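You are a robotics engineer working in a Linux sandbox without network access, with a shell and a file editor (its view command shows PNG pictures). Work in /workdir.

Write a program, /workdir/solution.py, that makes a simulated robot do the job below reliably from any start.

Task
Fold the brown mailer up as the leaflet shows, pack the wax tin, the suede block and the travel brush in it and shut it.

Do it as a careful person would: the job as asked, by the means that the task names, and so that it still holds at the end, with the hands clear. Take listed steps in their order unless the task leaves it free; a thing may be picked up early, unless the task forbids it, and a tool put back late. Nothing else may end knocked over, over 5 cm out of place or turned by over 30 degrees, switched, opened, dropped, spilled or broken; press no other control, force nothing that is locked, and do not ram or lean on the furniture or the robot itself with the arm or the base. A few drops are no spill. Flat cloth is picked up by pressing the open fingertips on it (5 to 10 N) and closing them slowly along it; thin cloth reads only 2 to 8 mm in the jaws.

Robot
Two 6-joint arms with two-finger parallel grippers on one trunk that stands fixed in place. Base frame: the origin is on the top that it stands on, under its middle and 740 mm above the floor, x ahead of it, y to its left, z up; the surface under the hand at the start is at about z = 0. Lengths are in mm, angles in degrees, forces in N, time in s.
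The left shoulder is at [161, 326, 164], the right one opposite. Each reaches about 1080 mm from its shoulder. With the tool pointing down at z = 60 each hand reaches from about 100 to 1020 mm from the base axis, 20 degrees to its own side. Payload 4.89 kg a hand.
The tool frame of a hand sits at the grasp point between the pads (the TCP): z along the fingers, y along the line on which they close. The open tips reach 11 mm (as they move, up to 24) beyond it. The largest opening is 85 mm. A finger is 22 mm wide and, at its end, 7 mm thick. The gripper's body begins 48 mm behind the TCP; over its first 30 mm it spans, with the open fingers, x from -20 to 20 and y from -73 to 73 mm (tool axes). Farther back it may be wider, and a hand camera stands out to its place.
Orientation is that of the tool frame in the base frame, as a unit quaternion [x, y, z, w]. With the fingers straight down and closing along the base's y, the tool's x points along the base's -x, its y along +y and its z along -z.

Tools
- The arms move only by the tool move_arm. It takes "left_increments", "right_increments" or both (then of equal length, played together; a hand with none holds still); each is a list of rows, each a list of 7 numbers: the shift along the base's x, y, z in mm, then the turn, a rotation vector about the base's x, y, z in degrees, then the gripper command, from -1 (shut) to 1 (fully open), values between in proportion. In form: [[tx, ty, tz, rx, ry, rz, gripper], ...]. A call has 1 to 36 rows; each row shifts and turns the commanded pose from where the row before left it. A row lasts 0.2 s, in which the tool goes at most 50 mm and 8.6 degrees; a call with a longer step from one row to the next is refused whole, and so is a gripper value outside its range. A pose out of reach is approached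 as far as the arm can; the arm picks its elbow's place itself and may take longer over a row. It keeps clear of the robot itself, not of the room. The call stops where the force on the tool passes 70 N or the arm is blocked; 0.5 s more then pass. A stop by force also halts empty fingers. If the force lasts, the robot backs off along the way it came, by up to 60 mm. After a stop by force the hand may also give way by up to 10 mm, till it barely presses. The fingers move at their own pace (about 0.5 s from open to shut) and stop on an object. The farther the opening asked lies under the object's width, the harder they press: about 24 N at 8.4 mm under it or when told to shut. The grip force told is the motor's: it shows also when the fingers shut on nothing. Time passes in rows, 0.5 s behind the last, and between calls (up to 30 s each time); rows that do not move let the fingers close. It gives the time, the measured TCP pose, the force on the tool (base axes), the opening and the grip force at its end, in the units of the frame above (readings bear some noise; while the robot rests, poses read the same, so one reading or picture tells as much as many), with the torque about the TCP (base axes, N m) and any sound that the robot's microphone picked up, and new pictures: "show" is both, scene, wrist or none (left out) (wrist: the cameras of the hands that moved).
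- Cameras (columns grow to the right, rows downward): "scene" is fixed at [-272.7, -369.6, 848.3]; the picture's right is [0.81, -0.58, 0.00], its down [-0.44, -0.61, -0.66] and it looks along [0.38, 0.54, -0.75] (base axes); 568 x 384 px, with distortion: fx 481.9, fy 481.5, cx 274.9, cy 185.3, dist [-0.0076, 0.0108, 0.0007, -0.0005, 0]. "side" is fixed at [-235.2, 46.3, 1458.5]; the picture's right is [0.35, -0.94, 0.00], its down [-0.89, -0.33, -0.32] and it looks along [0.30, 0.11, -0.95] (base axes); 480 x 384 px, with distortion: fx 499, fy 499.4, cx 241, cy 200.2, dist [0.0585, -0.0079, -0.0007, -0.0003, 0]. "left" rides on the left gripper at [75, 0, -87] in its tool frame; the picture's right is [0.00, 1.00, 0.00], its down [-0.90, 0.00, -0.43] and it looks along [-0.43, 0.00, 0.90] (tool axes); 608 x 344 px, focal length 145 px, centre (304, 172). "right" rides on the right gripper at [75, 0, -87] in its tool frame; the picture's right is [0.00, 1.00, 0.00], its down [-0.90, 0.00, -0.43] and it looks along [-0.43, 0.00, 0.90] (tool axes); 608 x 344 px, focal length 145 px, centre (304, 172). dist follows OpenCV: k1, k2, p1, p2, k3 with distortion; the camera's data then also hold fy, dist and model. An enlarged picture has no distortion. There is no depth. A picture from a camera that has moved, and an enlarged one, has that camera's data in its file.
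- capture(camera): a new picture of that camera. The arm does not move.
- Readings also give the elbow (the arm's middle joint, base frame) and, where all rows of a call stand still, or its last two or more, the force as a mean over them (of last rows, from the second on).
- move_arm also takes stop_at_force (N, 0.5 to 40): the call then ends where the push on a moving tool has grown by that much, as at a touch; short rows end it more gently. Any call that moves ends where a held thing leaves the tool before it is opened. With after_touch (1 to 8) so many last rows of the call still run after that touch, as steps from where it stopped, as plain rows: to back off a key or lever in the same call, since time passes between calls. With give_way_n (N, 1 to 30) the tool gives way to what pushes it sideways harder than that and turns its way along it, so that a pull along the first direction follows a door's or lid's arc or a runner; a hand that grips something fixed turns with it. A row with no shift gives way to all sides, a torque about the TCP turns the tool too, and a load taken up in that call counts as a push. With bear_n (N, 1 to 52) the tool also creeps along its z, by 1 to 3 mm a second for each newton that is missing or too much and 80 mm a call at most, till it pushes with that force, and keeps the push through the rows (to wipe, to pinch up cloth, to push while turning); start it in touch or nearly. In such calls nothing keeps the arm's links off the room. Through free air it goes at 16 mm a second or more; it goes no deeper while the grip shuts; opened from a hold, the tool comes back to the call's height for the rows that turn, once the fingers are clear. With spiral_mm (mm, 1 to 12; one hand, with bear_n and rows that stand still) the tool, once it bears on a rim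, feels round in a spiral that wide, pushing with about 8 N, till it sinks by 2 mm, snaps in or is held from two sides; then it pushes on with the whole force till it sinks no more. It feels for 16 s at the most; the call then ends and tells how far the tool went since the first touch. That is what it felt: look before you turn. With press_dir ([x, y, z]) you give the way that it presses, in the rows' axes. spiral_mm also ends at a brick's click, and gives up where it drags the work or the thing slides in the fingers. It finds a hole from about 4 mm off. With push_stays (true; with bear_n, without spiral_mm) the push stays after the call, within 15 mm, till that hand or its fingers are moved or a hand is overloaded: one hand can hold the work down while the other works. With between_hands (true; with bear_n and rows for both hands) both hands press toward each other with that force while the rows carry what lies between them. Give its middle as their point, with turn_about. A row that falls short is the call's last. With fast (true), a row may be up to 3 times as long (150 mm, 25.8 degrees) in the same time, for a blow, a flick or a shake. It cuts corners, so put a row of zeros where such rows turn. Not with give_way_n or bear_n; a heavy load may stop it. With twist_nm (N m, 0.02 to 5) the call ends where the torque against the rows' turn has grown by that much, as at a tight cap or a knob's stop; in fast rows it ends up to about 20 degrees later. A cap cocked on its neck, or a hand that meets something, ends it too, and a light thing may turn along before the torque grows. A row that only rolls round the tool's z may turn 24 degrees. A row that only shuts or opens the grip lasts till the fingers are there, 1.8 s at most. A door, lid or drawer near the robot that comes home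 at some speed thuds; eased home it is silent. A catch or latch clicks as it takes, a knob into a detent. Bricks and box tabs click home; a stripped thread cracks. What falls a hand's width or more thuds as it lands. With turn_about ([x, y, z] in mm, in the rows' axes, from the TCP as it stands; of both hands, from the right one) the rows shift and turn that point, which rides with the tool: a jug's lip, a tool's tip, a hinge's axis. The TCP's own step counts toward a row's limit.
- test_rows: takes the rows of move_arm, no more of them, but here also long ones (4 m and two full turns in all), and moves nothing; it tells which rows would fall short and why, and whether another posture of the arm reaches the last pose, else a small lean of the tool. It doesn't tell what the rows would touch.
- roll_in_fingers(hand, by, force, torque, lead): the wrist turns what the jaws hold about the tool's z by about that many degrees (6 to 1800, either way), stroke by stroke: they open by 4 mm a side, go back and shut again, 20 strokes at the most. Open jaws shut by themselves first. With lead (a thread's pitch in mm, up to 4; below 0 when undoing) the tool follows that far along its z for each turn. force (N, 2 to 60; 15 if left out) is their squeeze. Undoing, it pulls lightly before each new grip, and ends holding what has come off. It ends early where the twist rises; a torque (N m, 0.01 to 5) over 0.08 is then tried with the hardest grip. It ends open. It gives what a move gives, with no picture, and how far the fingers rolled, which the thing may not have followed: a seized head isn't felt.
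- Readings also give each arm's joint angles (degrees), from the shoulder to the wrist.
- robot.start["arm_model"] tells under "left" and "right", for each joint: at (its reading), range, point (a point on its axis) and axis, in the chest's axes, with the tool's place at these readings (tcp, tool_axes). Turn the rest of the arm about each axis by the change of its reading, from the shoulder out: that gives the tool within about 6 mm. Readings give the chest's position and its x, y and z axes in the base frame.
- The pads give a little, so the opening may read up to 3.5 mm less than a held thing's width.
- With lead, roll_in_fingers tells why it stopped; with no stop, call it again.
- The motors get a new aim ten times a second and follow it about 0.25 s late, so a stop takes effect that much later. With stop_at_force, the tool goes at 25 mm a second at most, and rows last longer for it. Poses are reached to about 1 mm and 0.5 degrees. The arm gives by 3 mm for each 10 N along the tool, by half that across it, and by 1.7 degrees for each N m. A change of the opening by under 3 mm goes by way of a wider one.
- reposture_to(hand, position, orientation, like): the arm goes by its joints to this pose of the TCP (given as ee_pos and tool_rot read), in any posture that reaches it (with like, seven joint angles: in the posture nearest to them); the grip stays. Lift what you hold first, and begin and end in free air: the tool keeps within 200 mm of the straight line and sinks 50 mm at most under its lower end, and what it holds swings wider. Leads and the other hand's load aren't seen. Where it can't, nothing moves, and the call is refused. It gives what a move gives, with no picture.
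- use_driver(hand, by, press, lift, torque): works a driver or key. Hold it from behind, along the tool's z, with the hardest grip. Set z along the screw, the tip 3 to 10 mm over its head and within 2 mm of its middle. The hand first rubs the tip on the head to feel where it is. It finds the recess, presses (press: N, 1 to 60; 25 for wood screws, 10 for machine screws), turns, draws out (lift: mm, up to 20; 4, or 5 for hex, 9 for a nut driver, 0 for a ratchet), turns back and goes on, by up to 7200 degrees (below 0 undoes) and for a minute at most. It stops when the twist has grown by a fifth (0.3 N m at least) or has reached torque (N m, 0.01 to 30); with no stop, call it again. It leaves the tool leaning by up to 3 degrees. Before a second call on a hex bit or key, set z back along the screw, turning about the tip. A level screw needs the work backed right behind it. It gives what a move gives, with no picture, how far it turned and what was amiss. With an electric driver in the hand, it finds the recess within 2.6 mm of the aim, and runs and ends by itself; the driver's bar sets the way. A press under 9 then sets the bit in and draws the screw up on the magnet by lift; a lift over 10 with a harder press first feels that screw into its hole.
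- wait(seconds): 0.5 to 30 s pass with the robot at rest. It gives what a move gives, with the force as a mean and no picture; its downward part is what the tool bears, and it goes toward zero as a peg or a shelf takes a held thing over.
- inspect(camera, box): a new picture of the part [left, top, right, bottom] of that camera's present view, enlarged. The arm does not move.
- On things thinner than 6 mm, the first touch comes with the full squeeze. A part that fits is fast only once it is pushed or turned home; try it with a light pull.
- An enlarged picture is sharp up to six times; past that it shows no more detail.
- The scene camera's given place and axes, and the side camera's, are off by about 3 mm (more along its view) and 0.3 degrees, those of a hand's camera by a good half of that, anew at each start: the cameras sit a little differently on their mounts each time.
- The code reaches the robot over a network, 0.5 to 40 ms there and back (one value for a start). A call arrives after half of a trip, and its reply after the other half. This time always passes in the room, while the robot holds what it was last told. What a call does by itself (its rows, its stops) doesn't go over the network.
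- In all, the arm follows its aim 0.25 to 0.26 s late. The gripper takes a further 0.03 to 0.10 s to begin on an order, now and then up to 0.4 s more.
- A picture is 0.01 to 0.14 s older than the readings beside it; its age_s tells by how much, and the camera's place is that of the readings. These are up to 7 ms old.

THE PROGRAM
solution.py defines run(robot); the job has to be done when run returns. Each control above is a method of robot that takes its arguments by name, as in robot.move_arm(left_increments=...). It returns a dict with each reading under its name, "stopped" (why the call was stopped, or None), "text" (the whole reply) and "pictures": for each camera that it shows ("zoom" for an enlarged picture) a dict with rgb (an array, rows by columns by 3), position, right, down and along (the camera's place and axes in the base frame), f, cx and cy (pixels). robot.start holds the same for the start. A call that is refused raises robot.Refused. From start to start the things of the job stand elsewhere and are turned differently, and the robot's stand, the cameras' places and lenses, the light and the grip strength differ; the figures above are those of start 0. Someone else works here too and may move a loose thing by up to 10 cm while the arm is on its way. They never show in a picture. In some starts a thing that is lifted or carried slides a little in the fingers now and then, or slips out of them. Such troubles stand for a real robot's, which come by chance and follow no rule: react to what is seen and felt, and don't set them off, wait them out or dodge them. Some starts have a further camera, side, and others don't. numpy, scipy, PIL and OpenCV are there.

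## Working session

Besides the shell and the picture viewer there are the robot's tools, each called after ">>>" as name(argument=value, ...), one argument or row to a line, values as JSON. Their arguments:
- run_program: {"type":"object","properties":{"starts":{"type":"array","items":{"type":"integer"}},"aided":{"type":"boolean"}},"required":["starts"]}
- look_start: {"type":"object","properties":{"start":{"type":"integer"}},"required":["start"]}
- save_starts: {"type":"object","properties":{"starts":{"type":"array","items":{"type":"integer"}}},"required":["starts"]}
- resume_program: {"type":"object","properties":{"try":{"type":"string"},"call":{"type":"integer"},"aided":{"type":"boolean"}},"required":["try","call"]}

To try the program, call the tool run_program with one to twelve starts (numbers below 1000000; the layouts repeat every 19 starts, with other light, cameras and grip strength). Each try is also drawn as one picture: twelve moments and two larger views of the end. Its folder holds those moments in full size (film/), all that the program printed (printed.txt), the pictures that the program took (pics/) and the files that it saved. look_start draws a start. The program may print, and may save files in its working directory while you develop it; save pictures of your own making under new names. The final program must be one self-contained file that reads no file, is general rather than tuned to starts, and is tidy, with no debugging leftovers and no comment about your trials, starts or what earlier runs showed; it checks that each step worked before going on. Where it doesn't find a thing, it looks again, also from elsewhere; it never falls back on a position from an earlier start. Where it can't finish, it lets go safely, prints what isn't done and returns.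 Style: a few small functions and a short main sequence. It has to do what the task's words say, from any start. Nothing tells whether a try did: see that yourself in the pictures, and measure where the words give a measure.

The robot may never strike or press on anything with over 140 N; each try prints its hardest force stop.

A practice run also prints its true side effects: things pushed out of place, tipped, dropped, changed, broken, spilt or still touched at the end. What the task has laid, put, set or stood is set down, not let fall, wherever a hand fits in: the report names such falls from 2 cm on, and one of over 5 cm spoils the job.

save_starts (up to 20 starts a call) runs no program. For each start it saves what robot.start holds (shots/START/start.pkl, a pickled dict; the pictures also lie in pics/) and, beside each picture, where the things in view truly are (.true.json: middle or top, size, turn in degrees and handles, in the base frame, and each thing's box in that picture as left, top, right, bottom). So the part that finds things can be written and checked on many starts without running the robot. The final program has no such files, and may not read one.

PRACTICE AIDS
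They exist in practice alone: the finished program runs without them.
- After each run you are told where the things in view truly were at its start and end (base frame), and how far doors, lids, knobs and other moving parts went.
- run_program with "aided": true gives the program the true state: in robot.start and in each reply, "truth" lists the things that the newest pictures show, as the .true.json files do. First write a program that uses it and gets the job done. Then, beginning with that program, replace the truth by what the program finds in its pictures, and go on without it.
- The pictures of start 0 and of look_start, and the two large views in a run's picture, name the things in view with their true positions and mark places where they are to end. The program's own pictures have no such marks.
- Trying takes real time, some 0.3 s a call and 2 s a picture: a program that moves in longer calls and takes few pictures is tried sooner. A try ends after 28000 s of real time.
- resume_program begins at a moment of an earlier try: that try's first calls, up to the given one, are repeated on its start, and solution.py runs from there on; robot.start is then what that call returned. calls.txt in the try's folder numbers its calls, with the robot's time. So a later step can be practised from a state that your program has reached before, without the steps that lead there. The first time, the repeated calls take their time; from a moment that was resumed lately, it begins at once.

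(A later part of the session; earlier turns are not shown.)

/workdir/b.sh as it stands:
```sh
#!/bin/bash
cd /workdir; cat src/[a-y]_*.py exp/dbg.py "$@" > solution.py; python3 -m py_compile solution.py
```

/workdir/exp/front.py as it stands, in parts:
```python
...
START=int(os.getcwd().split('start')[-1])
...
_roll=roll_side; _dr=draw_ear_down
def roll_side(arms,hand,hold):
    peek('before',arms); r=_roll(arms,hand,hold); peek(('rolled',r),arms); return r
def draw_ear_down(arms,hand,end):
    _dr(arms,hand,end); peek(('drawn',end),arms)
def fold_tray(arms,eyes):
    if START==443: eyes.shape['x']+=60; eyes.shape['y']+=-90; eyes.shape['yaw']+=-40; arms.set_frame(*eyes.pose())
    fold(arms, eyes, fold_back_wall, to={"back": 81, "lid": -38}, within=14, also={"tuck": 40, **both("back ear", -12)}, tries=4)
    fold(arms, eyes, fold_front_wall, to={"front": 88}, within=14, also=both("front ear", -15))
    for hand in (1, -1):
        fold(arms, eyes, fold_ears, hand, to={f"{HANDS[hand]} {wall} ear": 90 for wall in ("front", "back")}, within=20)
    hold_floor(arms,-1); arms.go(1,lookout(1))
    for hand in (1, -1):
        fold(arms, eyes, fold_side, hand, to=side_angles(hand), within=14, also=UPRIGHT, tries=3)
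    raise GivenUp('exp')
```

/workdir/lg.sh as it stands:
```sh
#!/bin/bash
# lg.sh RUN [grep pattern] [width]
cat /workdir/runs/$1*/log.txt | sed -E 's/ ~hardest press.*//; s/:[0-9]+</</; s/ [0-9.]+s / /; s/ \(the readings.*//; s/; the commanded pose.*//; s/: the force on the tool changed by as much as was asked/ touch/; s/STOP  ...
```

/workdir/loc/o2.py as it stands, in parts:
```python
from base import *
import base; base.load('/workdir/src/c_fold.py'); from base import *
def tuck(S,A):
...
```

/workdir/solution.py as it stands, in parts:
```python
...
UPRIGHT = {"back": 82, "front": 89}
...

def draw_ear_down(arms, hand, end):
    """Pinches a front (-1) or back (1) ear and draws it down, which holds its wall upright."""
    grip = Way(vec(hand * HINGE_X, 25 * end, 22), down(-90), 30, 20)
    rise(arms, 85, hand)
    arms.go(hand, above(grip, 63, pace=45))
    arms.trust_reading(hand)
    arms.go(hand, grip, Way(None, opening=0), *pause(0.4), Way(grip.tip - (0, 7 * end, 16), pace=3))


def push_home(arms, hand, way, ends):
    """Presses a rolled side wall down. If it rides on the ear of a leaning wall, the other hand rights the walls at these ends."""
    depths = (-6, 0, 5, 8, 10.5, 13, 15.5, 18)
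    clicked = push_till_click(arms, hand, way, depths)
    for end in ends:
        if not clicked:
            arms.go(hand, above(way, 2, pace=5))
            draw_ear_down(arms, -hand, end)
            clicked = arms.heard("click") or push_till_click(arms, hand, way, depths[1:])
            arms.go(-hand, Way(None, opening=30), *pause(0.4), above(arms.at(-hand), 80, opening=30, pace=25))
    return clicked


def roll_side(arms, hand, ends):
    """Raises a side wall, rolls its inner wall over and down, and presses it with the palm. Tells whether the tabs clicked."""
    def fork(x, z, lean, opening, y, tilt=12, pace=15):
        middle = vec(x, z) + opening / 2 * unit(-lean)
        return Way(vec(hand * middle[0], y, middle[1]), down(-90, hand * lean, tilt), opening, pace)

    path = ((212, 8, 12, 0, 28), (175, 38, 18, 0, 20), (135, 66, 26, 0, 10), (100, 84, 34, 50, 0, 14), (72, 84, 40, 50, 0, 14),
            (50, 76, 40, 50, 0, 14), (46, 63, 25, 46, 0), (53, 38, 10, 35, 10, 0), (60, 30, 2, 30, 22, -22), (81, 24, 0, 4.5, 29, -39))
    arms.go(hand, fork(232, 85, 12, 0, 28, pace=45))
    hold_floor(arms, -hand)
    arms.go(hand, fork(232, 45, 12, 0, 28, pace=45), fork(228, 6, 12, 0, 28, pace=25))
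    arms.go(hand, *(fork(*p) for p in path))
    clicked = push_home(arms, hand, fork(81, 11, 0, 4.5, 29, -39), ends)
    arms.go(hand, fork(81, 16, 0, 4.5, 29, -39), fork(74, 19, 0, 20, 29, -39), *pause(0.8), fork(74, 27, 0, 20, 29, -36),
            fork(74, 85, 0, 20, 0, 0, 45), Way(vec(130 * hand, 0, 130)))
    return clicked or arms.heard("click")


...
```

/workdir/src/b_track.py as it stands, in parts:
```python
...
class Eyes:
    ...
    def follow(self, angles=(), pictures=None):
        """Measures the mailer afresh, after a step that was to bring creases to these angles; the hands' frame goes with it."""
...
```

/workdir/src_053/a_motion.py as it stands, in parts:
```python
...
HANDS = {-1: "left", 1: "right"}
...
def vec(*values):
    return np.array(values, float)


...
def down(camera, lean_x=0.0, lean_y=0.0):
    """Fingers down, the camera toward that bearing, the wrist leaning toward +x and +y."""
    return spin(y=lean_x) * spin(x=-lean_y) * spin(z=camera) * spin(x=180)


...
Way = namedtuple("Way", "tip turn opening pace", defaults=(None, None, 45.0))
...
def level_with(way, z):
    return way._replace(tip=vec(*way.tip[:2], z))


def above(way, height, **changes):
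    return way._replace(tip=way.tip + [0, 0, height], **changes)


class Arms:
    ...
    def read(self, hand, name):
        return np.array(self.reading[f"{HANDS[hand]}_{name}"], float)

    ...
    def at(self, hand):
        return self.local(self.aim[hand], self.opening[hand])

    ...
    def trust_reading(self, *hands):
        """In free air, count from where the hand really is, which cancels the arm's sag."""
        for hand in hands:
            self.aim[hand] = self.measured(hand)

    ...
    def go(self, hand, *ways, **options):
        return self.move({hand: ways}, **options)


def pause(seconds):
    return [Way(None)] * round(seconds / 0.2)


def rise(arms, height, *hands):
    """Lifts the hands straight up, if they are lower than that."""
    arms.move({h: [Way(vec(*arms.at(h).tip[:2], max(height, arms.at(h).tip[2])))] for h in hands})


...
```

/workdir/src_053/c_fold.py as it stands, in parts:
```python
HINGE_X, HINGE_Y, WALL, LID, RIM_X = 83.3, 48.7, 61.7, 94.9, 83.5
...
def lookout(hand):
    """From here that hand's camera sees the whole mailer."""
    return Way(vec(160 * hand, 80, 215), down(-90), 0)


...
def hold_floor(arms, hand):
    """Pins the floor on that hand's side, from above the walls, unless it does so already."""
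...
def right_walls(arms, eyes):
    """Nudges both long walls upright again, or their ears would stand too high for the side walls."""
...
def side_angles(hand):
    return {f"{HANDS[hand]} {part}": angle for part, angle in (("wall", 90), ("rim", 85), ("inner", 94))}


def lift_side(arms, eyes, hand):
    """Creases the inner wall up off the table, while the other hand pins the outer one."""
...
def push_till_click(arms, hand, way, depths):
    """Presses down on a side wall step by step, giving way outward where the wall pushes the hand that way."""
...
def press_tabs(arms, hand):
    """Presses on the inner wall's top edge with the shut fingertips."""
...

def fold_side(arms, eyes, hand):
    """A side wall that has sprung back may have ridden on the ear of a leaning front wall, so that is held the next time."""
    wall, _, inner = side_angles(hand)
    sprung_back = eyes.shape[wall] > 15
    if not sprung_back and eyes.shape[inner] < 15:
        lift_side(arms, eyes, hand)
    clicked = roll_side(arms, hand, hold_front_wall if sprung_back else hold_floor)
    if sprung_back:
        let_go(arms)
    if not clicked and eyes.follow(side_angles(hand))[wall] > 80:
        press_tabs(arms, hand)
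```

>>> run_program(
  starts=[424,443,429],
  aided=true,
)

```text
start 424: the program ran to its end; ended at 351 s after 223 calls; force stops 1, the hardest at 76 N; side effects: none; picture: runs/056_start424/film.png
truly, at the start (base frame, mm): brown mailer middle [163.0, -5.0, 1.0], turned -83.0 degrees; wax tin middle [376.0, -193.0, 9.0], turned -117.0 degrees; brown mailer inside top [167.0, -5.0, 2.0], turned -83.0 degrees; suede block middle [61.0, 273.0, 8.0], turned -143.0 degrees; travel brush middle [38.0, -258.0, 11.0], turned -72.0 degrees; brown mailer right lid wing middle [333.0, -85.0, 1.0], turned to 0.0 degrees (shut 90.0, open 0.0); brown mailer tuck flap middle [395.0, 24.0, 1.0], turned to -0.0 degrees (shut 90.0, open 0.0); brown mailer right back ear middle [254.0, -99.0, 1.0], turned to 0.0 degrees (shut 90.0, open 0.0); brown mailer right inner wall middle [186.0, -187.0, 1.0], turned to -0.0 degrees (shut 90.0, open 0.0); brown mailer lid middle [320.0, 14.0, 1.0], turned to -0.0 degrees (shut 90.0, open 0.0); brown mailer right wall top middle [182.0, -155.0, 1.0], turned to -0.0 degrees (shut 90.0, open 0.0); brown mailer left lid wing middle [308.0, 114.0, 1.0], turned to 0.0 degrees (shut 90.0, open 0.0); brown mailer right outer wall middle [178.0, -122.0, 1.0], turned to -0.0 degrees (shut 90.0, open 0.0); brown mailer back wall middle [242.0, 4.0, 1.0], turned to -0.0 degrees (shut 90.0, open 0.0)
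truly, at the end (base frame, mm): brown mailer middle [250.0, -19.0, 1.0], turned -89.0 degrees; wax tin middle [339.0, -279.0, 9.0], turned -116.0 degrees; brown mailer inside top [254.0, -18.0, 2.0], turned -89.0 degrees; suede block middle [61.0, 273.0, 8.0], turned -143.0 degrees; travel brush middle [38.0, -258.0, 11.0], turned -72.0 degrees; brown mailer right wall top middle [253.0, -102.0, 64.0], turned to 75.5 degrees (shut 90.0, open 0.0); brown mailer left wall top middle [248.0, 65.0, 63.0], turned to 84.3 degrees (shut 90.0, open 0.0); brown mailer right inner wall middle [252.0, -99.0, 34.0], turned to 103.7 degrees (shut 90.0, open 0.0); brown mailer right outer wall middle [253.0, -105.0, 32.0], turned to 89.6 degrees (shut 90.0, open 0.0); brown mailer right front ear middle [223.0, -103.0, 32.0], turned to 89.4 degrees (shut 90.0, open 0.0); brown mailer right back ear middle [292.0, -101.0, 36.0], turned to 89.7 degrees (shut 90.0, open 0.0); brown mailer left outer wall middle [248.0, 67.0, 32.0], turned to 89.5 degrees (shut 90.0, open 0.0); brown mailer left inner wall middle [248.0, 62.0, 33.0], turned to 95.0 degrees (shut 90.0, open 0.0); brown mailer left back ear middle [288.0, 66.0, 36.0], turned to 89.4 degrees (shut 90.0, open 0.0); brown mailer left front ear middle [218.0, 64.0, 32.0], turned to 89.4 degrees (shut 90.0, open 0.0); brown mailer left lid wing middle [360.0, 85.0, 82.0], turned to 0.2 degrees (shut 90.0, open 0.0)
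truly, parts that move: brown mailer right lid wing turns from 90 (shut) to 0 (open) degrees: 0 at the start, 0 to 0.4 on the way, 0.3 at the end; brown mailer tuck flap turns from 90 (shut) to 0 (open) degrees: -0 at the start, -0 to 58.4 on the way, 37.3 at the end; brown mailer right back ear turns from 90 (shut) to 0 (open) degrees: 0 at the start, -27.7 to 152 on the way, 89.7 at the end; brown mailer right inner wall turns from 90 (shut) to 0 (open) degrees: -0 at the start, -0 to 126.6 on the way, 103.7 at the end; brown mailer lid turns from 90 (shut) to 0 (open) degrees: -0 at the start, -75.2 to 4 on the way, -40 at the end; brown mailer right wall top turns from 90 (shut) to 0 (open) degrees: -0 at the start, -0 to 83.1 on the way, 75.5 at the end; brown mailer left lid wing turns from 90 (shut) to 0 (open) degrees: 0 at the start, 0 to 0.3 on the way, 0.2 at the end; brown mailer right outer wall turns from 90 (shut) to 0 (open) degrees: -0 at the start, -0 to 90.4 on the way, 89.6 at the end
Not finished: exp

start 443: the program ran to its end; ended at 402 s after 246 calls; force stops 0; side effects: none; picture: runs/056_start443/film.png
truly, at the start (base frame, mm): brown mailer middle [163.0, -5.0, 1.0], turned -83.0 degrees; wax tin middle [376.0, -194.0, 9.0], turned -117.0 degrees; brown mailer inside top [167.0, -5.0, 2.0], turned -83.0 degrees; suede block middle [61.0, 273.0, 8.0], turned -143.0 degrees; travel brush middle [38.0, -258.0, 11.0], turned -72.0 degrees; brown mailer tuck flap middle [395.0, 24.0, 1.0], turned to -0.0 degrees (shut 90.0, open 0.0); brown mailer left lid wing middle [308.0, 114.0, 1.0], turned to 0.0 degrees (shut 90.0, open 0.0); brown mailer lid middle [320.0, 14.0, 1.0], turned to -0.0 degrees (shut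 90.0, open 0.0); brown mailer right lid wing middle [333.0, -86.0, 1.0], turned to 0.0 degrees (shut 90.0, open 0.0)
truly, at the end (base frame, mm): brown mailer middle [252.0, -20.0, 1.0], turned -86.0 degrees; wax tin middle [401.0, -363.0, 9.0], turned -117.0 degrees; brown mailer inside top [256.0, -20.0, 2.0], turned -86.0 degrees; suede block middle [61.0, 273.0, 8.0], turned -143.0 degrees; travel brush middle [360.0, -460.0, 11.0], turned 90.0 degrees; brown mailer right wall top middle [257.0, -103.0, 63.0], turned to 84.6 degrees (shut 90.0, open 0.0); brown mailer left wall top middle [246.0, 64.0, 63.0], turned to 85.9 degrees (shut 90.0, open 0.0); brown mailer right inner wall middle [257.0, -101.0, 33.0], turned to 94.7 degrees (shut 90.0, open 0.0); brown mailer right outer wall middle [257.0, -106.0, 32.0], turned to 89.5 degrees (shut 90.0, open 0.0); brown mailer right back ear middle [296.0, -101.0, 36.0], turned to 89.7 degrees (shut 90.0, open 0.0); brown mailer right front ear middle [228.0, -105.0, 31.0], turned to 89.4 degrees (shut 90.0, open 0.0); brown mailer left outer wall middle [246.0, 66.0, 32.0], turned to 89.5 degrees (shut 90.0, open 0.0); brown mailer left inner wall middle [246.0, 61.0, 33.0], turned to 93.4 degrees (shut 90.0, open 0.0); brown mailer left back ear middle [286.0, 66.0, 36.0], turned to 89.3 degrees (shut 90.0, open 0.0); brown mailer left front ear middle [217.0, 62.0, 31.0], turned to 89.4 degrees (shut 90.0, open 0.0); brown mailer left lid wing middle [357.0, 88.0, 83.0], turned to 0.2 degrees (shut 90.0, open 0.0)
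truly, parts that move: brown mailer tuck flap turns from 90 (shut) to 0 (open) degrees: -0 at the start, -0 to 58.4 on the way, 37.5 at the end; brown mailer left lid wing turns from 90 (shut) to 0 (open) degrees: 0 at the start, 0 to 0.2 on the way, 0.2 at the end; brown mailer lid turns from 90 (shut) to 0 (open) degrees: -0 at the start, -74 to 4.3 on the way, -38.6 at the end; brown mailer right lid wing turns from 90 (shut) to 0 (open) degrees: 0 at the start, 0 to 0.4 on the way, 0.3 at the end; brown mailer left back ear turns from 90 (shut) to 0 (open) degrees: 0 at the start, -25.8 to 150 on the way, 89.3 at the end; brown mailer right back ear turns from 90 (shut) to 0 (open) degrees: 0 at the start, -25.8 to 148.4 on the way, 89.7 at the end; brown mailer right wall top turns from 90 (shut) to 0 (open) degrees: -0 at the start, -0.1 to 88.3 on the way, 84.6 at the end; brown mailer right inner wall turns from 90 (shut) to 0 (open) degrees: -0 at the start, -0.1 to 125.7 on the way, 94.7 at the end
Not finished: exp

start 429: the program ran to its end; ended at 490 s after 305 calls; force stops 0; side effects: none; picture: runs/056_start429/film.png
truly, at the start (base frame, mm): brown mailer middle [222.0, -91.0, 1.0], turned 87.0 degrees; wax tin middle [122.0, 287.0, 9.0], turned 106.0 degrees; brown mailer inside top [218.0, -90.0, 2.0], turned 87.0 degrees; suede block middle [248.0, -439.0, 8.0], turned 70.0 degrees; travel brush middle [22.0, 124.0, 11.0], turned 173.0 degrees; brown mailer right front ear middle [305.0, 10.0, 1.0], turned to -0.0 degrees (shut 90.0, open 0.0); brown mailer front wall middle [301.0, -94.0, 1.0], turned to -0.0 degrees (shut 90.0, open 0.0); brown mailer left front ear middle [295.0, -199.0, 1.0], turned to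 -0.0 degrees (shut 90.0, open 0.0); brown mailer right wall top middle [230.0, 60.0, 1.0], turned to -0.0 degrees (shut 90.0, open 0.0); brown mailer right outer wall middle [228.0, 26.0, 1.0], turned to -0.0 degrees (shut 90.0, open 0.0)
truly, at the end (base frame, mm): brown mailer middle [247.0, -18.0, 1.0], turned -90.0 degrees; wax tin middle [122.0, 287.0, 9.0], turned 106.0 degrees; brown mailer inside top [251.0, -18.0, 2.0], turned -90.0 degrees; suede block middle [248.0, -439.0, 8.0], turned 70.0 degrees; travel brush middle [238.0, 342.0, 11.0], turned -46.0 degrees; brown mailer right wall top middle [247.0, -102.0, 63.0], turned to 83.9 degrees (shut 90.0, open 0.0); brown mailer left wall top middle [247.0, 66.0, 63.0], turned to 86.1 degrees (shut 90.0, open 0.0); brown mailer right inner wall middle [247.0, -99.0, 33.0], turned to 95.4 degrees (shut 90.0, open 0.0); brown mailer right outer wall middle [247.0, -104.0, 32.0], turned to 89.5 degrees (shut 90.0, open 0.0); brown mailer right back ear middle [287.0, -101.0, 36.0], turned to 89.8 degrees (shut 90.0, open 0.0); brown mailer right front ear middle [219.0, -102.0, 31.0], turned to 89.4 degrees (shut 90.0, open 0.0); brown mailer left outer wall middle [247.0, 68.0, 32.0], turned to 89.5 degrees (shut 90.0, open 0.0); brown mailer left inner wall middle [247.0, 63.0, 33.0], turned to 93.3 degrees (shut 90.0, open 0.0); brown mailer left front ear middle [219.0, 66.0, 31.0], turned to 89.4 degrees (shut 90.0, open 0.0); brown mailer left back ear middle [287.0, 66.0, 36.0], turned to 89.3 degrees (shut 90.0, open 0.0); brown mailer left lid wing middle [361.0, 83.0, 81.0], turned to 0.3 degrees (shut 90.0, open 0.0)
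truly, parts that move: brown mailer right front ear turns from 90 (shut) to 0 (open) degrees: -0 at the start, -27.6 to 94.5 on the way, 89.4 at the end; brown mailer front wall turns from 90 (shut) to 0 (open) degrees: -0 at the start, -0 to 149.2 on the way, 88 at the end; brown mailer left front ear turns from 90 (shut) to 0 (open) degrees: -0 at the start, -27.6 to 92 on the way, 89.4 at the end; brown mailer right wall top turns from 90 (shut) to 0 (open) degrees: -0 at the start, -0 to 87.6 on the way, 83.9 at the end; brown mailer right outer wall turns from 90 (shut) to 0 (open) degrees: -0 at the start, -0 to 90.3 on the way, 89.5 at the end; brown mailer right inner wall turns from 90 (shut) to 0 (open) degrees: -0 at the start, -0.7 to 126.2 on the way, 95.4 at the end; brown mailer left outer wall turns from 90 (shut) to 0 (open) degrees: -0 at the start, -0 to 90.4 on the way, 89.5 at the end; brown mailer left wall top turns from 90 (shut) to 0 (open) degrees: -0 at the start, -0 to 88.5 on the way, 86.1 at the end
Not finished: exp
```

```bash
cd /workdir && for s in 424 443 429; do echo == $s; ./lg.sh 056_start$s 'PEEK|FAIL|SEE (fold_side|look_over|seek|fold<)|draw_ear|push_home<|click$|heard' 160 | awk '$1>200 || /FAIL|seek|look_over/' | grep -v -E 'push_till_click<push_home.*[0-9\]]$' | head -44; done
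```

```text
== 424
9 SEE seek_blank<survey p2 [163 -6 277] 719/829 err[ 0.8 -0.4  0.4]
226 SEE fold<fold_tray p119 [245 -19 -88] 192/195 err[0.2 1.1 0.1] Lfe=90(93) Lbe=90(90)
245 PEEK before [76.1, 69.9, 0.4, 1.0, None, None] [-0. -0.  1.] [-9. -4. 30.]
267   c150 push_home<roll_side lF[-5 2 26] R[85 28 15] rF[4 -1 11] o6.4
268   c151 draw_ear_down<draw_ear_down L[-42 0 84] rF[3 0 10]
271   c152 draw_ear_down<draw_ear_down L[-83 25 83] o29.4 rF[1 0 12]
275   c153 draw_ear_down<draw_ear_down L[-83 24 18] e[0.4 6.2 12.2] lF[-6 10 32] o2.2 rF[0 2 6]
275 PEEK ('drawn', 1) [None, 72.1, 90.3, 56.0, 0.1, -0.0] [-0.  2.  6.] [-6. 10. 32.]
282   c159 push_home<roll_side L[-83 18 85] o30.1 rF[4 -3 58]
283   c160 push_home<roll_side R[83 27 15] rF[2 -2 7] o7.0
284   c161 draw_ear_down<draw_ear_down L[-83 18 85] o30.1 rF[1 -1 10]
284   c162 draw_ear_down<draw_ear_down L[-81 -24 83] e[2.4 1.1 -2.2] o30.1 rF[0 0 9]
288   c163 draw_ear_down<draw_ear_down L[-84 -20 18] e[-0.5 -2. 12.5] lF[-2 -13 31] o1.6 rF[0 1 10]
288 PEEK ('drawn', -1) [79.5, 71.2, 89.7, 68.4, 0.2, -0.0] [ 0.  1. 10.] [ -2. -13.  31.]
295   c171 push_home<roll_side L[-84 -18 16] e[-0.5 0. -70.1] o30.1 rF[0 0 3] STOP row 2 (right hand): the force on the tool passed its limit at 76 N
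295 FAILED push_home<roll_side stopped in row 2 (right hand): the force on the tool passed its limit at 76 N
304 SEE look_over<fold p178 [249 -17 -88] 434/466 err[ 0.7 -0.7  0.3] front=87 back=68 Rw=91(90) Rr=85(77) Ri=94(102)
322 PEEK before [85.1, 69.6, None, None, 0.4, 0.8] [ 3. -2. 31.] [ 0. -0. -1.]
343   c207 push_till_click<push_home L[-82 29 13] e[1.3 -0.3 14.9] lF[-2 0 42] o6.1 rF[0 -2 22] ~heard: click
346 PEEK ('rolled', True) [85.1, 68.8, 89.6, 75.5, 89.5, 84.3] [ 1. -2. 21.] [-1.  0.  0.]
346 SEE fold<fold_tray p209 [249 -18 -88] 236/248 err[ 0.4 -1.5 -0.2] front=88(85) back=67(69) Lw=98(90) Lr=85(84) Li=94(95) Rr=85(76) Ri=94(104)
== 443
10 SEE seek_blank<survey p2 [163 -6 277] 799/837 err[ 0.4 -0.8  0.3]
230 SEE fold<fold_tray p118 [244 -19 -85] 172/175 err[0.  0.3 0.5] Rfe=90(95) Rbe=90(89)
264 SEE fold<fold_tray p133 [245 -19 -85] 189/195 err[-0.1  0.3  0.2] Lfe=90(92) Lbe=90(90)
285 PEEK before [76.5, 69.3, 0.3, 1.2, None, None] [-0. -0.  0.] [-6. -4. 27.]
309   c166 push_home<roll_side lF[-1 -2 21] R[83 29 16] rF[-3 -3 2] o6.0
310   c167 draw_ear_down<draw_ear_down L[-42 3 86] rF[1 1 6]
314   c168 draw_ear_down<draw_ear_down L[-84 27 85] o30.3 rF[1 0 4]
318   c169 draw_ear_down<draw_ear_down L[-83 21 15] e[0.8 3.5 9. ] lF[0 6 22] o1.7 rF[-1 0 6]
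318 PEEK ('drawn', 1) [None, 72.1, 90.2, 57.1, 0.1, -0.0] [-1. -0.  6.] [ 0.  6. 22.]
325   c176 push_home<roll_side L[-83 16 86] o29.9 rF[0 2 50]
326   c177 push_home<roll_side R[84 29 16] rF[1 -2 6] o6.5
327   c178 draw_ear_down<draw_ear_down L[-83 16 86] o29.9 rF[-1 -1 7]
328   c179 draw_ear_down<draw_ear_down L[-83 -27 85] o29.9 rF[0 0 7]
332   c180 draw_ear_down<draw_ear_down L[-84 -18 13] e[-0.3 0.1 6.8] lF[-2 -9 22] o1.9 rF[1 3 5]
332 PEEK ('drawn', -1) [80.0, 71.1, 89.8, 69.8, 0.1, -0.0] [1. 3. 5.] [-2. -9. 22.]
340   c188 push_home<roll_side L[-85 -16 86] o30.1 rF[1 4 59]
344 PEEK ('rolled', False) [86.9, None, 89.6, 78.7, 0.0, -0.1] [-0.  0.  0.] [0. 0. 1.]
344 SEE fold_side<fold p190 [249 -20 -86] 438/461 err[-0.  -0.7  0.2] front=76(87) Rw=89(90) Rr=85(79) Ri=94(100)
353   c198 push_till_click<press_tabs R[81 0 63] e[0.2 0.2 11.3] rF[1 -6 28] ~heard: click
354 SEE fold<fold_tray p200 [250 -20 -86] 415/420 err[-0.  -0.6  0.2] front=87(87) back=69(69) Rw=89(90) Rr=85(85) Ri=94(95)
373 PEEK before [86.8, 68.9, None, None, 0.4, 1.0] [ 8. -4. 31.] [ 0. -0. -1.]
394   c228 push_till_click<push_home L[-84 28 13] e[0.3 -0.9 12.7] lF[-1 -2 36] o6.4 rF[4 -3 28] ~heard: click
397 PEEK ('rolled', True) [86.8, 68.6, 89.5, 84.6, 89.5, 85.9] [ 4. -2. 29.] [-0. -0. -0.]
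397 SEE fold<fold_tray p230 [251 -19 -86] 244/245 err[-0.1 -0.9  0.5] front=89(87) back=69(69) Lw=91(90) Lr=85(86) Li=94(93)
== 429
8 SEE seek_blank<survey p2 [221 -91 87] 658/808 err[-0.   1.5 -0. ]
78 FAILED stand_by<grab_flap out of reach
261 SEE fold<fold_tray p143 [240 -15 -89] 215/234 err[-1.6 -0.   0.3] back=82(81) lid=-42(-40) tuck=47 Lbe=-16(-12) Rbe=-14(-12)
285 SEE fold<fold_tray p157 [238 -15 -89] 324/350 err[-0.1 -1.9 -0. ] front=90(88) Lfe=-11(-12) Rfe=-9(-12)
323 SEE fold<fold_tray p176 [241 -14 -89] 179/183 err[-0.2  0.1  0.1] Rfe=90(94) Rbe=90(89)
358 SEE fold<fold_tray p191 [241 -15 -88] 196/197 err[-0.3  0.2  0.4] Lfe=90(92) Lbe=90(90)
377 PEEK before [76.8, 70.1, 0.3, 1.2, None, None] [-0. -1. -0.] [-3. -5. 32.]
401   c224 push_home<roll_side lF[-2 -2 25] R[83 28 14] rF[-5 0 4] o6.2
402   c225 draw_ear_down<draw_ear_down L[-43 -1 85] rF[1 -1 9]
405   c226 draw_ear_down<draw_ear_down L[-83 24 84] o30.4 rF[0 -1 7]
409   c227 draw_ear_down<draw_ear_down L[-83 23 19] e[-0.1 5.5 12.7] lF[-4 10 33] o2.1 rF[0 1 6]
409 PEEK ('drawn', 1) [None, 71.9, 89.8, 65.0, 0.1, -0.0] [-0.  1.  6.] [-4. 10. 33.]
416   c234 push_home<roll_side L[-84 19 86] o29.9 rF[3 4 49]
418   c235 push_home<roll_side R[83 29 16] rF[1 -3 9] o6.6
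418   c236 draw_ear_down<draw_ear_down L[-84 18 86] o29.9 rF[0 -1 6]
419   c237 draw_ear_down<draw_ear_down L[-84 -26 85] o29.9 rF[1 0 8]
423   c238 draw_ear_down<draw_ear_down L[-83 -18 16] e[-0.2 0. 9.9] lF[-5 -2 24] o1.8 rF[1 3 4]
423 PEEK ('drawn', -1) [91.3, 71.0, 89.8, 71.2, 0.2, -0.0] [1. 3. 4.] [-5. -2. 24.]
431   c246 push_home<roll_side L[-84 -18 87] o29.9 rF[3 3 59]
434 PEEK ('rolled', False) [91.0, None, 89.6, 78.1, 0.0, -0.0] [ 0. -1.  1.] [-0. -0. -0.]
434 SEE fold_side<fold p248 [246 -17 -89] 332/429 err[0.5 0.4 0.2] front=76(91) Rw=91(90) Rr=85(78) Ri=94(101)
442   c256 push_till_click<press_tabs R[80 0 63] e[-0.6 -0.3 11.3] rF[3 -7 31] ~heard: click
444 SEE fold<fold_tray p258 [244 -17 -90] 385/396 err[ 0.3 -2.  -0.2] front=91(88) back=66(69) Rw=90(90) Rr=85(84) Ri=94(95)
462 PEEK before [88.0, 68.9, None, None, 0.4, 1.0] [ 3. -4. 33.] [-0. -0. -0.]
482   c287 push_till_click<push_home L[-82 29 13] e[1.4 -0.5 15.3] lF[-2 1 46] o6.7 rF[2 -1 22] ~heard: click
486 PEEK ('rolled', True) [88.0, 68.6, 89.5, 83.9, 89.5, 86.1] [ 2. -0. 22.] [ 1. -1.  0.]
486 SEE fold<fold_tray p289 [244 -17 -90] 208/250 err[-0.2 -3.4  0.2] front=92(88) back=65(69) Lw=89(90) Lr=85(86) Li=94(93)
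```

```bash
cd /workdir && PYTHONPATH=. python3 - <<'E'
s=open('src/c_fold.py').read()
a=s.index('def draw_ear_down'); b=s.index('def roll_side')
s=s[:a]+'''def draw_ear_down(arms, hand, end):
    """Pinches a front (-1) or back (1) ear and draws it down, which holds its wall upright."""
    grip = Way(vec(hand * HINGE_X, 25 * end, 22), down(-90), 30, 20)
    arms.go(hand, above(grip, 63, pace=45))
    arms.trust_reading(hand)
    arms.go(hand, grip, Way(None, opening=0), *pause(0.4), Way(grip.tip - (0, 4 * end, 12), pace=3))


def release_ear(arms, hand):
    arms.trust_reading(hand)
    arms.go(hand, Way(None, opening=30), *pause(0.6), level_with(arms.at(hand), 85)._replace(opening=30, pace=25))


def push_home(arms, hand, way, bare_ears):
    """Presses a rolled side wall down. If it rides on the ears of leaning walls, the other hand rights these by their other ears."""
    depths, light = (-6, 0, 5, 8, 10.5, 13, 15.5, 18), above(way, 7, opening=12, pace=5)
    clicked = push_till_click(arms, hand, way, depths)
    if not clicked and bare_ears:
        arms.go(hand, light)
        rise(arms, 85, -hand)
        draw_ear_down(arms, -hand, -1)
        release_ear(arms, -hand)
        draw_ear_down(arms, -hand, 1)
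        clicked = push_till_click(arms, hand, way, depths)
        arms.go(hand, above(way, -2, pace=5))
        release_ear(arms, -hand)
    return clicked


'''+s[b:]
s=s.replace("def roll_side(arms, hand, ends):","def roll_side(arms, hand, bare_ears):").replace("29, -39), ends)","29, -39), bare_ears)")
a=s.index('def fold_side')
s=s[:a]+'''def fold_side(arms, eyes, hand):
    wall, other = (f"{HANDS[h]} wall" for h in (hand, -hand))
    if eyes.shape[wall] < 15:
        eyes.shape.update(dict.fromkeys(side_angles(hand), 0))
        lift_side(arms, eyes, hand)
    elif eyes.shape[other] < 15:
        right_walls(arms, eyes)
        eyes.follow(UPRIGHT)
    if not roll_side(arms, hand, eyes.shape[other] < 15) and eyes.follow(side_angles(hand))[wall] > 80:
        press_tabs(arms, hand)
'''
open('src/c_fold.py','w').write(s)
e=open('exp/front.py').read()
e=e.replace("    hold_floor(arms,-1); arms.go(1,lookout(1))\n","""    right_walls(arms,eyes)
    f,b={424:(79,77),443:(81,81),429:(78,79),405:(88,76)}[START]
    w=lambda y,z,pace=45: Way(vec(45,y,z),down(-90),0,pace)
    arms.go(1,w(0,85),w(0,42)); arms.trust_reading(1)
    arms.go(1,w(-37-42/np.tan(np.radians(f)),42,5),*pause(1),w(0,42),w(37+42/np.tan(np.radians(b)),42,5),*pause(1),w(0,42),w(0,90),lookout(1))
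    eyes.follow({'front':f,'back':b,'lid':-36})
""").replace("    if START==443: eyes.shape['x']","    if START==405: eyes.shape['x']")
open('exp/front.py','w').write(e)
E
./b.sh exp/front.py; ./lg.sh 056_start443 '^[0-9]+ [A-Z]' 150 | head -24; ./lg.sh 056_start429 'FAIL|reach' 250 | head
```

```text
10 SEE seek_blank<survey p2 [163 -6 277] 799/837 err[ 0.4 -0.8  0.3]
10 SEARCH survey<run p6 wax tin [ 375. -190.    0.] sc[0.44] err[-1.  4.  0.] z9
10 SEARCH survey<run p6 suede block [ 65. 265.  30.] sc[0.58] err[ 4. -8. -7.] z8
10 SEARCH survey<run p6 travel brush [  40. -255.  110.] sc[0.53] err[2. 3. 2.] z11
23 LOOK relocate<pick p9 wax tin [ 377.5 -193.5    0. ] sc[1.02, 0.96] err[1.5 0.5 0. ] z9
24 LOOK pick<transfer p11 wax tin [ 377.5 -193.5    0. ] sc[1.03, 0.96] err[1.5 0.5 0. ] z9
34 SEE set_down<transfer p17 [163 -6 277] 201/232 err[ 0.7 -0.3  0.3]
34 LOOK set_down<transfer p17 wax tin [ 402.5 -361.5    0. ] sc[1.1, 1.01] err[1.5 1.5 0. ] z9
45 LOOK relocate<pick p21 travel brush [  37.5 -258.   110. ] sc[0.74, 0.88] err[-0.5  0.   2. ] z11
46 LOOK pick<transfer p23 travel brush [  37.5 -258.   110. ] sc[0.58, 0.7] err[-0.5  0.   2. ] z11
63 SEE set_down<transfer p30 [163 -6 277] 261/343 err[ 1.3 -0.3  0.3]
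63 LOOK set_down<transfer p30 travel brush [ 361.  -460.1   90. ] sc[0.82, 0.99] err[ 1.  -0.1  0. ] z11
85 SEE grab_flap<fetch_blank p36 [163 -5 277] 174/183 err[-0.2 -0.7  0.1]
88 SEE lift_flap<grab_flap p41 [163 -5 277] 136/141 err[-1.3 -0.5  0. ] tuck=-0(0)
96 SEE lift_flap<grab_flap p48 [163 -5 277] 132/135 err[-1.  -0.4 -0.1] tuck=23(25)
116 SEE drag<fetch_blank p60 [240 -18 -90] 351/376 err[ 0.7 -0.1  0.2]
120 SEE lead_over<fold_back_wall p63 [239 -17 -90] 294/328 err[ 0.3 -0.3  0.4]
157 SEE fold<fold_tray p77 [240 -17 -89] 261/263 err[-0.3  0.1  0.1] back=79(80) lid=-36(-36) tuck=37 Lbe=-12(-11) Rbe=-10(-11)
166 SEE lift_flap<fold_front_wall p85 [239 -17 -89] 215/215 err[ 0.5 -0.6 -0. ] front=1(1)
175 SEE lift_flap<fold_front_wall p92 [244 -20 -87] 208/208 err[ 0.8 -0.5  0.3] front=25(26)
191 SEE fold<fold_tray p98 [241 -18 -87] 349/350 err[ 0.2 -1.  -0.2] front=89(87) Lfe=-12(-11) Rfe=-12(-11)
208 SEE fold_ear<fold_ears p107 [244 -19 -86] 186/190 err[0.7 0.2 0.2] front=75(75)
223 SEE fold_ear<fold_ears p112 [244 -20 -86] 197/197 err[ 0.3 -0.5  0.2] back=68(68)
230 SEE fold<fold_tray p118 [244 -19 -85] 172/175 err[0.  0.3 0.5] Rfe=90(95) Rbe=90(89)
78   c40 stand_by<grab_flap L[-38 19 266] e[-383.5 120.8 -13.7] ~left hand out of reach, approached as far as the arm can: row 6 (row 6: the arm would meet the other arm; short by 16.0 mm and 0.0 degrees)
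78 FAILED stand_by<grab_flap out of reach
```

>>> run_program(
  starts=[424,443,429,405],
  aided=true,
)

```text
start 424: the program ran to its end; ended at 364 s after 218 calls; force stops 0; side effects: none; picture: runs/057_start424/film.png
truly, at the start (base frame, mm): brown mailer middle [163.0, -5.0, 1.0], turned -83.0 degrees; wax tin middle [376.0, -193.0, 9.0], turned -117.0 degrees; brown mailer inside top [167.0, -5.0, 2.0], turned -83.0 degrees; suede block middle [61.0, 273.0, 8.0], turned -143.0 degrees; travel brush middle [38.0, -258.0, 11.0], turned -72.0 degrees; brown mailer right lid wing middle [333.0, -85.0, 1.0], turned to 0.0 degrees (shut 90.0, open 0.0); brown mailer tuck flap middle [395.0, 24.0, 1.0], turned to -0.0 degrees (shut 90.0, open 0.0); brown mailer right back ear middle [254.0, -99.0, 1.0], turned to 0.0 degrees (shut 90.0, open 0.0); brown mailer right inner wall middle [186.0, -187.0, 1.0], turned to -0.0 degrees (shut 90.0, open 0.0); brown mailer lid middle [320.0, 14.0, 1.0], turned to -0.0 degrees (shut 90.0, open 0.0); brown mailer right wall top middle [182.0, -155.0, 1.0], turned to -0.0 degrees (shut 90.0, open 0.0); brown mailer left lid wing middle [308.0, 114.0, 1.0], turned to 0.0 degrees (shut 90.0, open 0.0); brown mailer right outer wall middle [178.0, -122.0, 1.0], turned to -0.0 degrees (shut 90.0, open 0.0); brown mailer back wall middle [242.0, 4.0, 1.0], turned to -0.0 degrees (shut 90.0, open 0.0)
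truly, at the end (base frame, mm): brown mailer middle [247.0, -19.0, 1.0], turned -87.0 degrees; wax tin middle [338.0, -279.0, 9.0], turned -117.0 degrees; brown mailer inside top [251.0, -18.0, 2.0], turned -87.0 degrees; suede block middle [61.0, 273.0, 8.0], turned -143.0 degrees; travel brush middle [38.0, -258.0, 11.0], turned -72.0 degrees; brown mailer right wall top middle [252.0, -102.0, 63.0], turned to 87.2 degrees (shut 90.0, open 0.0); brown mailer left wall top middle [242.0, 65.0, 63.0], turned to 87.8 degrees (shut 90.0, open 0.0); brown mailer left lid wing middle [323.0, 87.0, 100.0], turned to 0.2 degrees (shut 90.0, open 0.0); brown mailer right lid wing middle [335.0, -114.0, 100.0], turned to 0.3 degrees (shut 90.0, open 0.0); brown mailer lid middle [329.0, -14.0, 99.0], turned to -37.5 degrees (shut 90.0, open 0.0); brown mailer right inner wall middle [252.0, -99.0, 33.0], turned to 92.1 degrees (shut 90.0, open 0.0); brown mailer right outer wall middle [252.0, -104.0, 32.0], turned to 89.5 degrees (shut 90.0, open 0.0); brown mailer right front ear middle [223.0, -104.0, 31.0], turned to 89.4 degrees (shut 90.0, open 0.0); brown mailer tuck flap middle [359.0, -12.0, 163.0], turned to 40.3 degrees (shut 90.0, open 0.0); brown mailer left outer wall middle [242.0, 67.0, 32.0], turned to 89.5 degrees (shut 90.0, open 0.0); brown mailer left inner wall middle [242.0, 62.0, 33.0], turned to 91.5 degrees (shut 90.0, open 0.0)
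truly, parts that move: brown mailer right lid wing turns from 90 (shut) to 0 (open) degrees: 0 at the start, 0 to 0.4 on the way, 0.3 at the end; brown mailer tuck flap turns from 90 (shut) to 0 (open) degrees: -0 at the start, -0 to 60.7 on the way, 40.3 at the end; brown mailer right back ear turns from 90 (shut) to 0 (open) degrees: 0 at the start, -27.7 to 152.9 on the way, 89.4 at the end; brown mailer right inner wall turns from 90 (shut) to 0 (open) degrees: -0 at the start, -0.5 to 126.3 on the way, 92.1 at the end; brown mailer lid turns from 90 (shut) to 0 (open) degrees: -0 at the start, -75.5 to 4.4 on the way, -37.5 at the end; brown mailer right wall top turns from 90 (shut) to 0 (open) degrees: -0 at the start, -0 to 88.5 on the way, 87.2 at the end; brown mailer left lid wing turns from 90 (shut) to 0 (open) degrees: 0 at the start, 0 to 0.3 on the way, 0.2 at the end; brown mailer right outer wall turns from 90 (shut) to 0 (open) degrees: -0 at the start, -0 to 90.4 on the way, 89.5 at the end
Not finished: exp

start 443: the program ran to its end; ended at 371 s after 216 calls; force stops 0; side effects: none; picture: runs/057_start443/film.png
truly, at the start (base frame, mm): brown mailer middle [163.0, -5.0, 1.0], turned -83.0 degrees; wax tin middle [376.0, -194.0, 9.0], turned -117.0 degrees; brown mailer inside top [167.0, -5.0, 2.0], turned -83.0 degrees; suede block middle [61.0, 273.0, 8.0], turned -143.0 degrees; travel brush middle [38.0, -258.0, 11.0], turned -72.0 degrees; brown mailer tuck flap middle [395.0, 24.0, 1.0], turned to -0.0 degrees (shut 90.0, open 0.0); brown mailer left lid wing middle [308.0, 114.0, 1.0], turned to 0.0 degrees (shut 90.0, open 0.0); brown mailer lid middle [320.0, 14.0, 1.0], turned to -0.0 degrees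 (shut 90.0, open 0.0); brown mailer right lid wing middle [333.0, -86.0, 1.0], turned to 0.0 degrees (shut 90.0, open 0.0)
truly, at the end (base frame, mm): brown mailer middle [254.0, -15.0, 1.0], turned -84.0 degrees; wax tin middle [339.0, -282.0, 9.0], turned -117.0 degrees; brown mailer inside top [258.0, -14.0, 2.0], turned -84.0 degrees; suede block middle [61.0, 273.0, 8.0], turned -143.0 degrees; travel brush middle [38.0, -258.0, 11.0], turned -72.0 degrees; brown mailer right wall top middle [262.0, -98.0, 63.0], turned to 94.2 degrees (shut 90.0, open 0.0); brown mailer left wall top middle [245.0, 69.0, 63.0], turned to 88.9 degrees (shut 90.0, open 0.0); brown mailer left lid wing middle [321.0, 93.0, 101.0], turned to 0.2 degrees (shut 90.0, open 0.0); brown mailer right lid wing middle [341.0, -107.0, 101.0], turned to 0.3 degrees (shut 90.0, open 0.0); brown mailer lid middle [331.0, -7.0, 101.0], turned to -37.4 degrees (shut 90.0, open 0.0); brown mailer right inner wall middle [262.0, -95.0, 32.0], turned to 85.1 degrees (shut 90.0, open 0.0); brown mailer right outer wall middle [262.0, -100.0, 32.0], turned to 89.6 degrees (shut 90.0, open 0.0); brown mailer tuck flap middle [359.0, -4.0, 166.0], turned to 39.0 degrees (shut 90.0, open 0.0); brown mailer right front ear middle [234.0, -101.0, 31.0], turned to 89.4 degrees (shut 90.0, open 0.0); brown mailer right back ear middle [289.0, -95.0, 30.0], turned to 89.4 degrees (shut 90.0, open 0.0); brown mailer left outer wall middle [245.0, 71.0, 32.0], turned to 89.6 degrees (shut 90.0, open 0.0)
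truly, parts that move: brown mailer tuck flap turns from 90 (shut) to 0 (open) degrees: -0 at the start, -0 to 59.5 on the way, 39 at the end; brown mailer left lid wing turns from 90 (shut) to 0 (open) degrees: 0 at the start, 0 to 0.2 on the way, 0.2 at the end; brown mailer lid turns from 90 (shut) to 0 (open) degrees: -0 at the start, -75.8 to 4.4 on the way, -37.4 at the end; brown mailer right lid wing turns from 90 (shut) to 0 (open) degrees: 0 at the start, 0 to 0.4 on the way, 0.3 at the end; brown mailer left back ear turns from 90 (shut) to 0 (open) degrees: 0 at the start, -27.7 to 149.6 on the way, 89.4 at the end; brown mailer right back ear turns from 90 (shut) to 0 (open) degrees: 0 at the start, -27.7 to 146.1 on the way, 89.4 at the end; brown mailer right wall top turns from 90 (shut) to 0 (open) degrees: -0 at the start, -0 to 95.2 on the way, 94.2 at the end; brown mailer right inner wall turns from 90 (shut) to 0 (open) degrees: -0 at the start, -0.3 to 125.4 on the way, 85.1 at the end
Not finished: exp

start 429: the program ran to its end; ended at 507 s after 306 calls; force stops 0; side effects: none; picture: runs/057_start429/film.png
truly, at the start (base frame, mm): brown mailer middle [222.0, -91.0, 1.0], turned 87.0 degrees; wax tin middle [122.0, 287.0, 9.0], turned 106.0 degrees; brown mailer inside top [218.0, -90.0, 2.0], turned 87.0 degrees; suede block middle [248.0, -439.0, 8.0], turned 70.0 degrees; travel brush middle [22.0, 124.0, 11.0], turned 173.0 degrees; brown mailer right front ear middle [305.0, 10.0, 1.0], turned to -0.0 degrees (shut 90.0, open 0.0); brown mailer front wall middle [301.0, -94.0, 1.0], turned to -0.0 degrees (shut 90.0, open 0.0); brown mailer left front ear middle [295.0, -199.0, 1.0], turned to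 -0.0 degrees (shut 90.0, open 0.0); brown mailer right wall top middle [230.0, 60.0, 1.0], turned to -0.0 degrees (shut 90.0, open 0.0); brown mailer right outer wall middle [228.0, 26.0, 1.0], turned to -0.0 degrees (shut 90.0, open 0.0)
truly, at the end (base frame, mm): brown mailer middle [184.0, -110.0, 38.0], turned -73.0 degrees; wax tin middle [122.0, 287.0, 9.0], turned 106.0 degrees; brown mailer inside top [187.0, -109.0, 36.0], turned -73.0 degrees; suede block middle [248.0, -439.0, 8.0], turned 70.0 degrees; travel brush middle [239.0, 341.0, 11.0], turned -46.0 degrees; brown mailer right wall top middle [259.0, -217.0, 70.0], turned to 35.8 degrees (shut 90.0, open 0.0); brown mailer right inner wall middle [260.0, -187.0, 78.0], turned to 72.5 degrees (shut 90.0, open 0.0); brown mailer right front ear middle [214.0, -189.0, 85.0], turned to 88.0 degrees (shut 90.0, open 0.0); brown mailer right outer wall middle [233.0, -205.0, 54.0], turned to 51.5 degrees (shut 90.0, open 0.0); brown mailer right back ear middle [255.0, -177.0, 32.0], turned to 85.8 degrees (shut 90.0, open 0.0); brown mailer right lid wing middle [340.0, -167.0, 13.0], turned to 0.2 degrees (shut 90.0, open 0.0); brown mailer front wall middle [174.0, -113.0, 100.0], turned to 78.9 degrees (shut 90.0, open 0.0); brown mailer lid middle [310.0, -71.0, 13.0], turned to -43.2 degrees (shut 90.0, open 0.0); brown mailer back wall middle [240.0, -93.0, 14.0], turned to 76.9 degrees (shut 90.0, open 0.0); brown mailer tuck flap middle [378.0, -50.0, 9.0], turned to 39.4 degrees (shut 90.0, open 0.0); brown mailer left lid wing middle [281.0, 25.0, 13.0], turned to 1.3 degrees (shut 90.0, open 0.0)
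truly, parts that move: brown mailer right front ear turns from 90 (shut) to 0 (open) degrees: -0 at the start, -25.8 to 93 on the way, 88 at the end; brown mailer front wall turns from 90 (shut) to 0 (open) degrees: -0 at the start, -0 to 148.5 on the way, 78.9 at the end; brown mailer left front ear turns from 90 (shut) to 0 (open) degrees: -0 at the start, -25.8 to 94.1 on the way, -3.4 at the end; brown mailer right wall top turns from 90 (shut) to 0 (open) degrees: -0 at the start, -0 to 69.5 on the way, 35.8 at the end; brown mailer right outer wall turns from 90 (shut) to 0 (open) degrees: -0 at the start, -0 to 90.4 on the way, 51.5 at the end; brown mailer right inner wall turns from 90 (shut) to 0 (open) degrees: -0 at the start, -0 to 127.1 on the way, 72.5 at the end; brown mailer left outer wall turns from 90 (shut) to 0 (open) degrees: -0 at the start, -0.3 to 8.3 on the way, 1.1 at the end; brown mailer left wall top turns from 90 (shut) to 0 (open) degrees: -0 at the start, -0 to 1.2 on the way, 1.1 at the end
Not finished: the mailer no longer has a shape that can be worked on

start 405: the program ran to its end; ended at 398 s after 231 calls; force stops 0; side effects: none; picture: runs/057_start405/film.png
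truly, at the start (base frame, mm): brown mailer middle [163.0, -5.0, 1.0], turned -83.0 degrees; wax tin middle [376.0, -194.0, 9.0], turned -117.0 degrees; brown mailer inside top [167.0, -5.0, 2.0], turned -83.0 degrees; suede block middle [61.0, 273.0, 8.0], turned -143.0 degrees; travel brush middle [38.0, -258.0, 11.0], turned -72.0 degrees; brown mailer tuck flap middle [395.0, 24.0, 1.0], turned to -0.0 degrees (shut 90.0, open 0.0); brown mailer left lid wing middle [308.0, 114.0, 1.0], turned to 0.0 degrees (shut 90.0, open 0.0); mailer leaflet middle [452.0, 511.0, 133.0], turned -88.0 degrees; brown mailer lid middle [320.0, 14.0, 1.0], turned to -0.0 degrees (shut 90.0, open 0.0)
truly, at the end (base frame, mm): brown mailer middle [248.0, -17.0, 1.0], turned -85.0 degrees; wax tin middle [400.0, -360.0, 9.0], turned -116.0 degrees; brown mailer inside top [252.0, -16.0, 2.0], turned -85.0 degrees; suede block middle [61.0, 273.0, 8.0], turned -143.0 degrees; travel brush middle [360.0, -458.0, 11.0], turned 90.0 degrees; brown mailer right wall top middle [255.0, -100.0, 63.0], turned to 88.0 degrees (shut 90.0, open 0.0); brown mailer left wall top middle [241.0, 67.0, 63.0], turned to 88.1 degrees (shut 90.0, open 0.0); brown mailer left lid wing middle [319.0, 90.0, 100.0], turned to 0.2 degrees (shut 90.0, open 0.0); brown mailer right lid wing middle [337.0, -110.0, 100.0], turned to 0.3 degrees (shut 90.0, open 0.0); brown mailer lid middle [328.0, -10.0, 100.0], turned to -38.0 degrees (shut 90.0, open 0.0); brown mailer right inner wall middle [255.0, -97.0, 33.0], turned to 91.4 degrees (shut 90.0, open 0.0); brown mailer right outer wall middle [255.0, -102.0, 32.0], turned to 89.6 degrees (shut 90.0, open 0.0); brown mailer tuck flap middle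 [358.0, -7.0, 164.0], turned to 40.1 degrees (shut 90.0, open 0.0); brown mailer right front ear middle [227.0, -102.0, 31.0], turned to 89.4 degrees (shut 90.0, open 0.0); brown mailer left outer wall middle [240.0, 69.0, 32.0], turned to 89.5 degrees (shut 90.0, open 0.0); brown mailer left inner wall middle [241.0, 64.0, 33.0], turned to 91.2 degrees (shut 90.0, open 0.0)
truly, parts that move: brown mailer tuck flap turns from 90 (shut) to 0 (open) degrees: -0 at the start, -0 to 58.8 on the way, 40.1 at the end; brown mailer left lid wing turns from 90 (shut) to 0 (open) degrees: 0 at the start, 0 to 0.2 on the way, 0.2 at the end; brown mailer lid turns from 90 (shut) to 0 (open) degrees: -0 at the start, -76.1 to 4.2 on the way, -38 at the end; brown mailer right back ear turns from 90 (shut) to 0 (open) degrees: 0 at the start, -27.7 to 147.6 on the way, 89.4 at the end; brown mailer left back ear turns from 90 (shut) to 0 (open) degrees: 0 at the start, -27.7 to 149 on the way, 89.4 at the end; brown mailer right lid wing turns from 90 (shut) to 0 (open) degrees: 0 at the start, 0 to 0.4 on the way, 0.3 at the end; brown mailer right wall top turns from 90 (shut) to 0 (open) degrees: -0 at the start, -0.2 to 89.2 on the way, 88 at the end; brown mailer right inner wall turns from 90 (shut) to 0 (open) degrees: -0 at the start, -0 to 126 on the way, 91.4 at the end
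Not finished: exp
```

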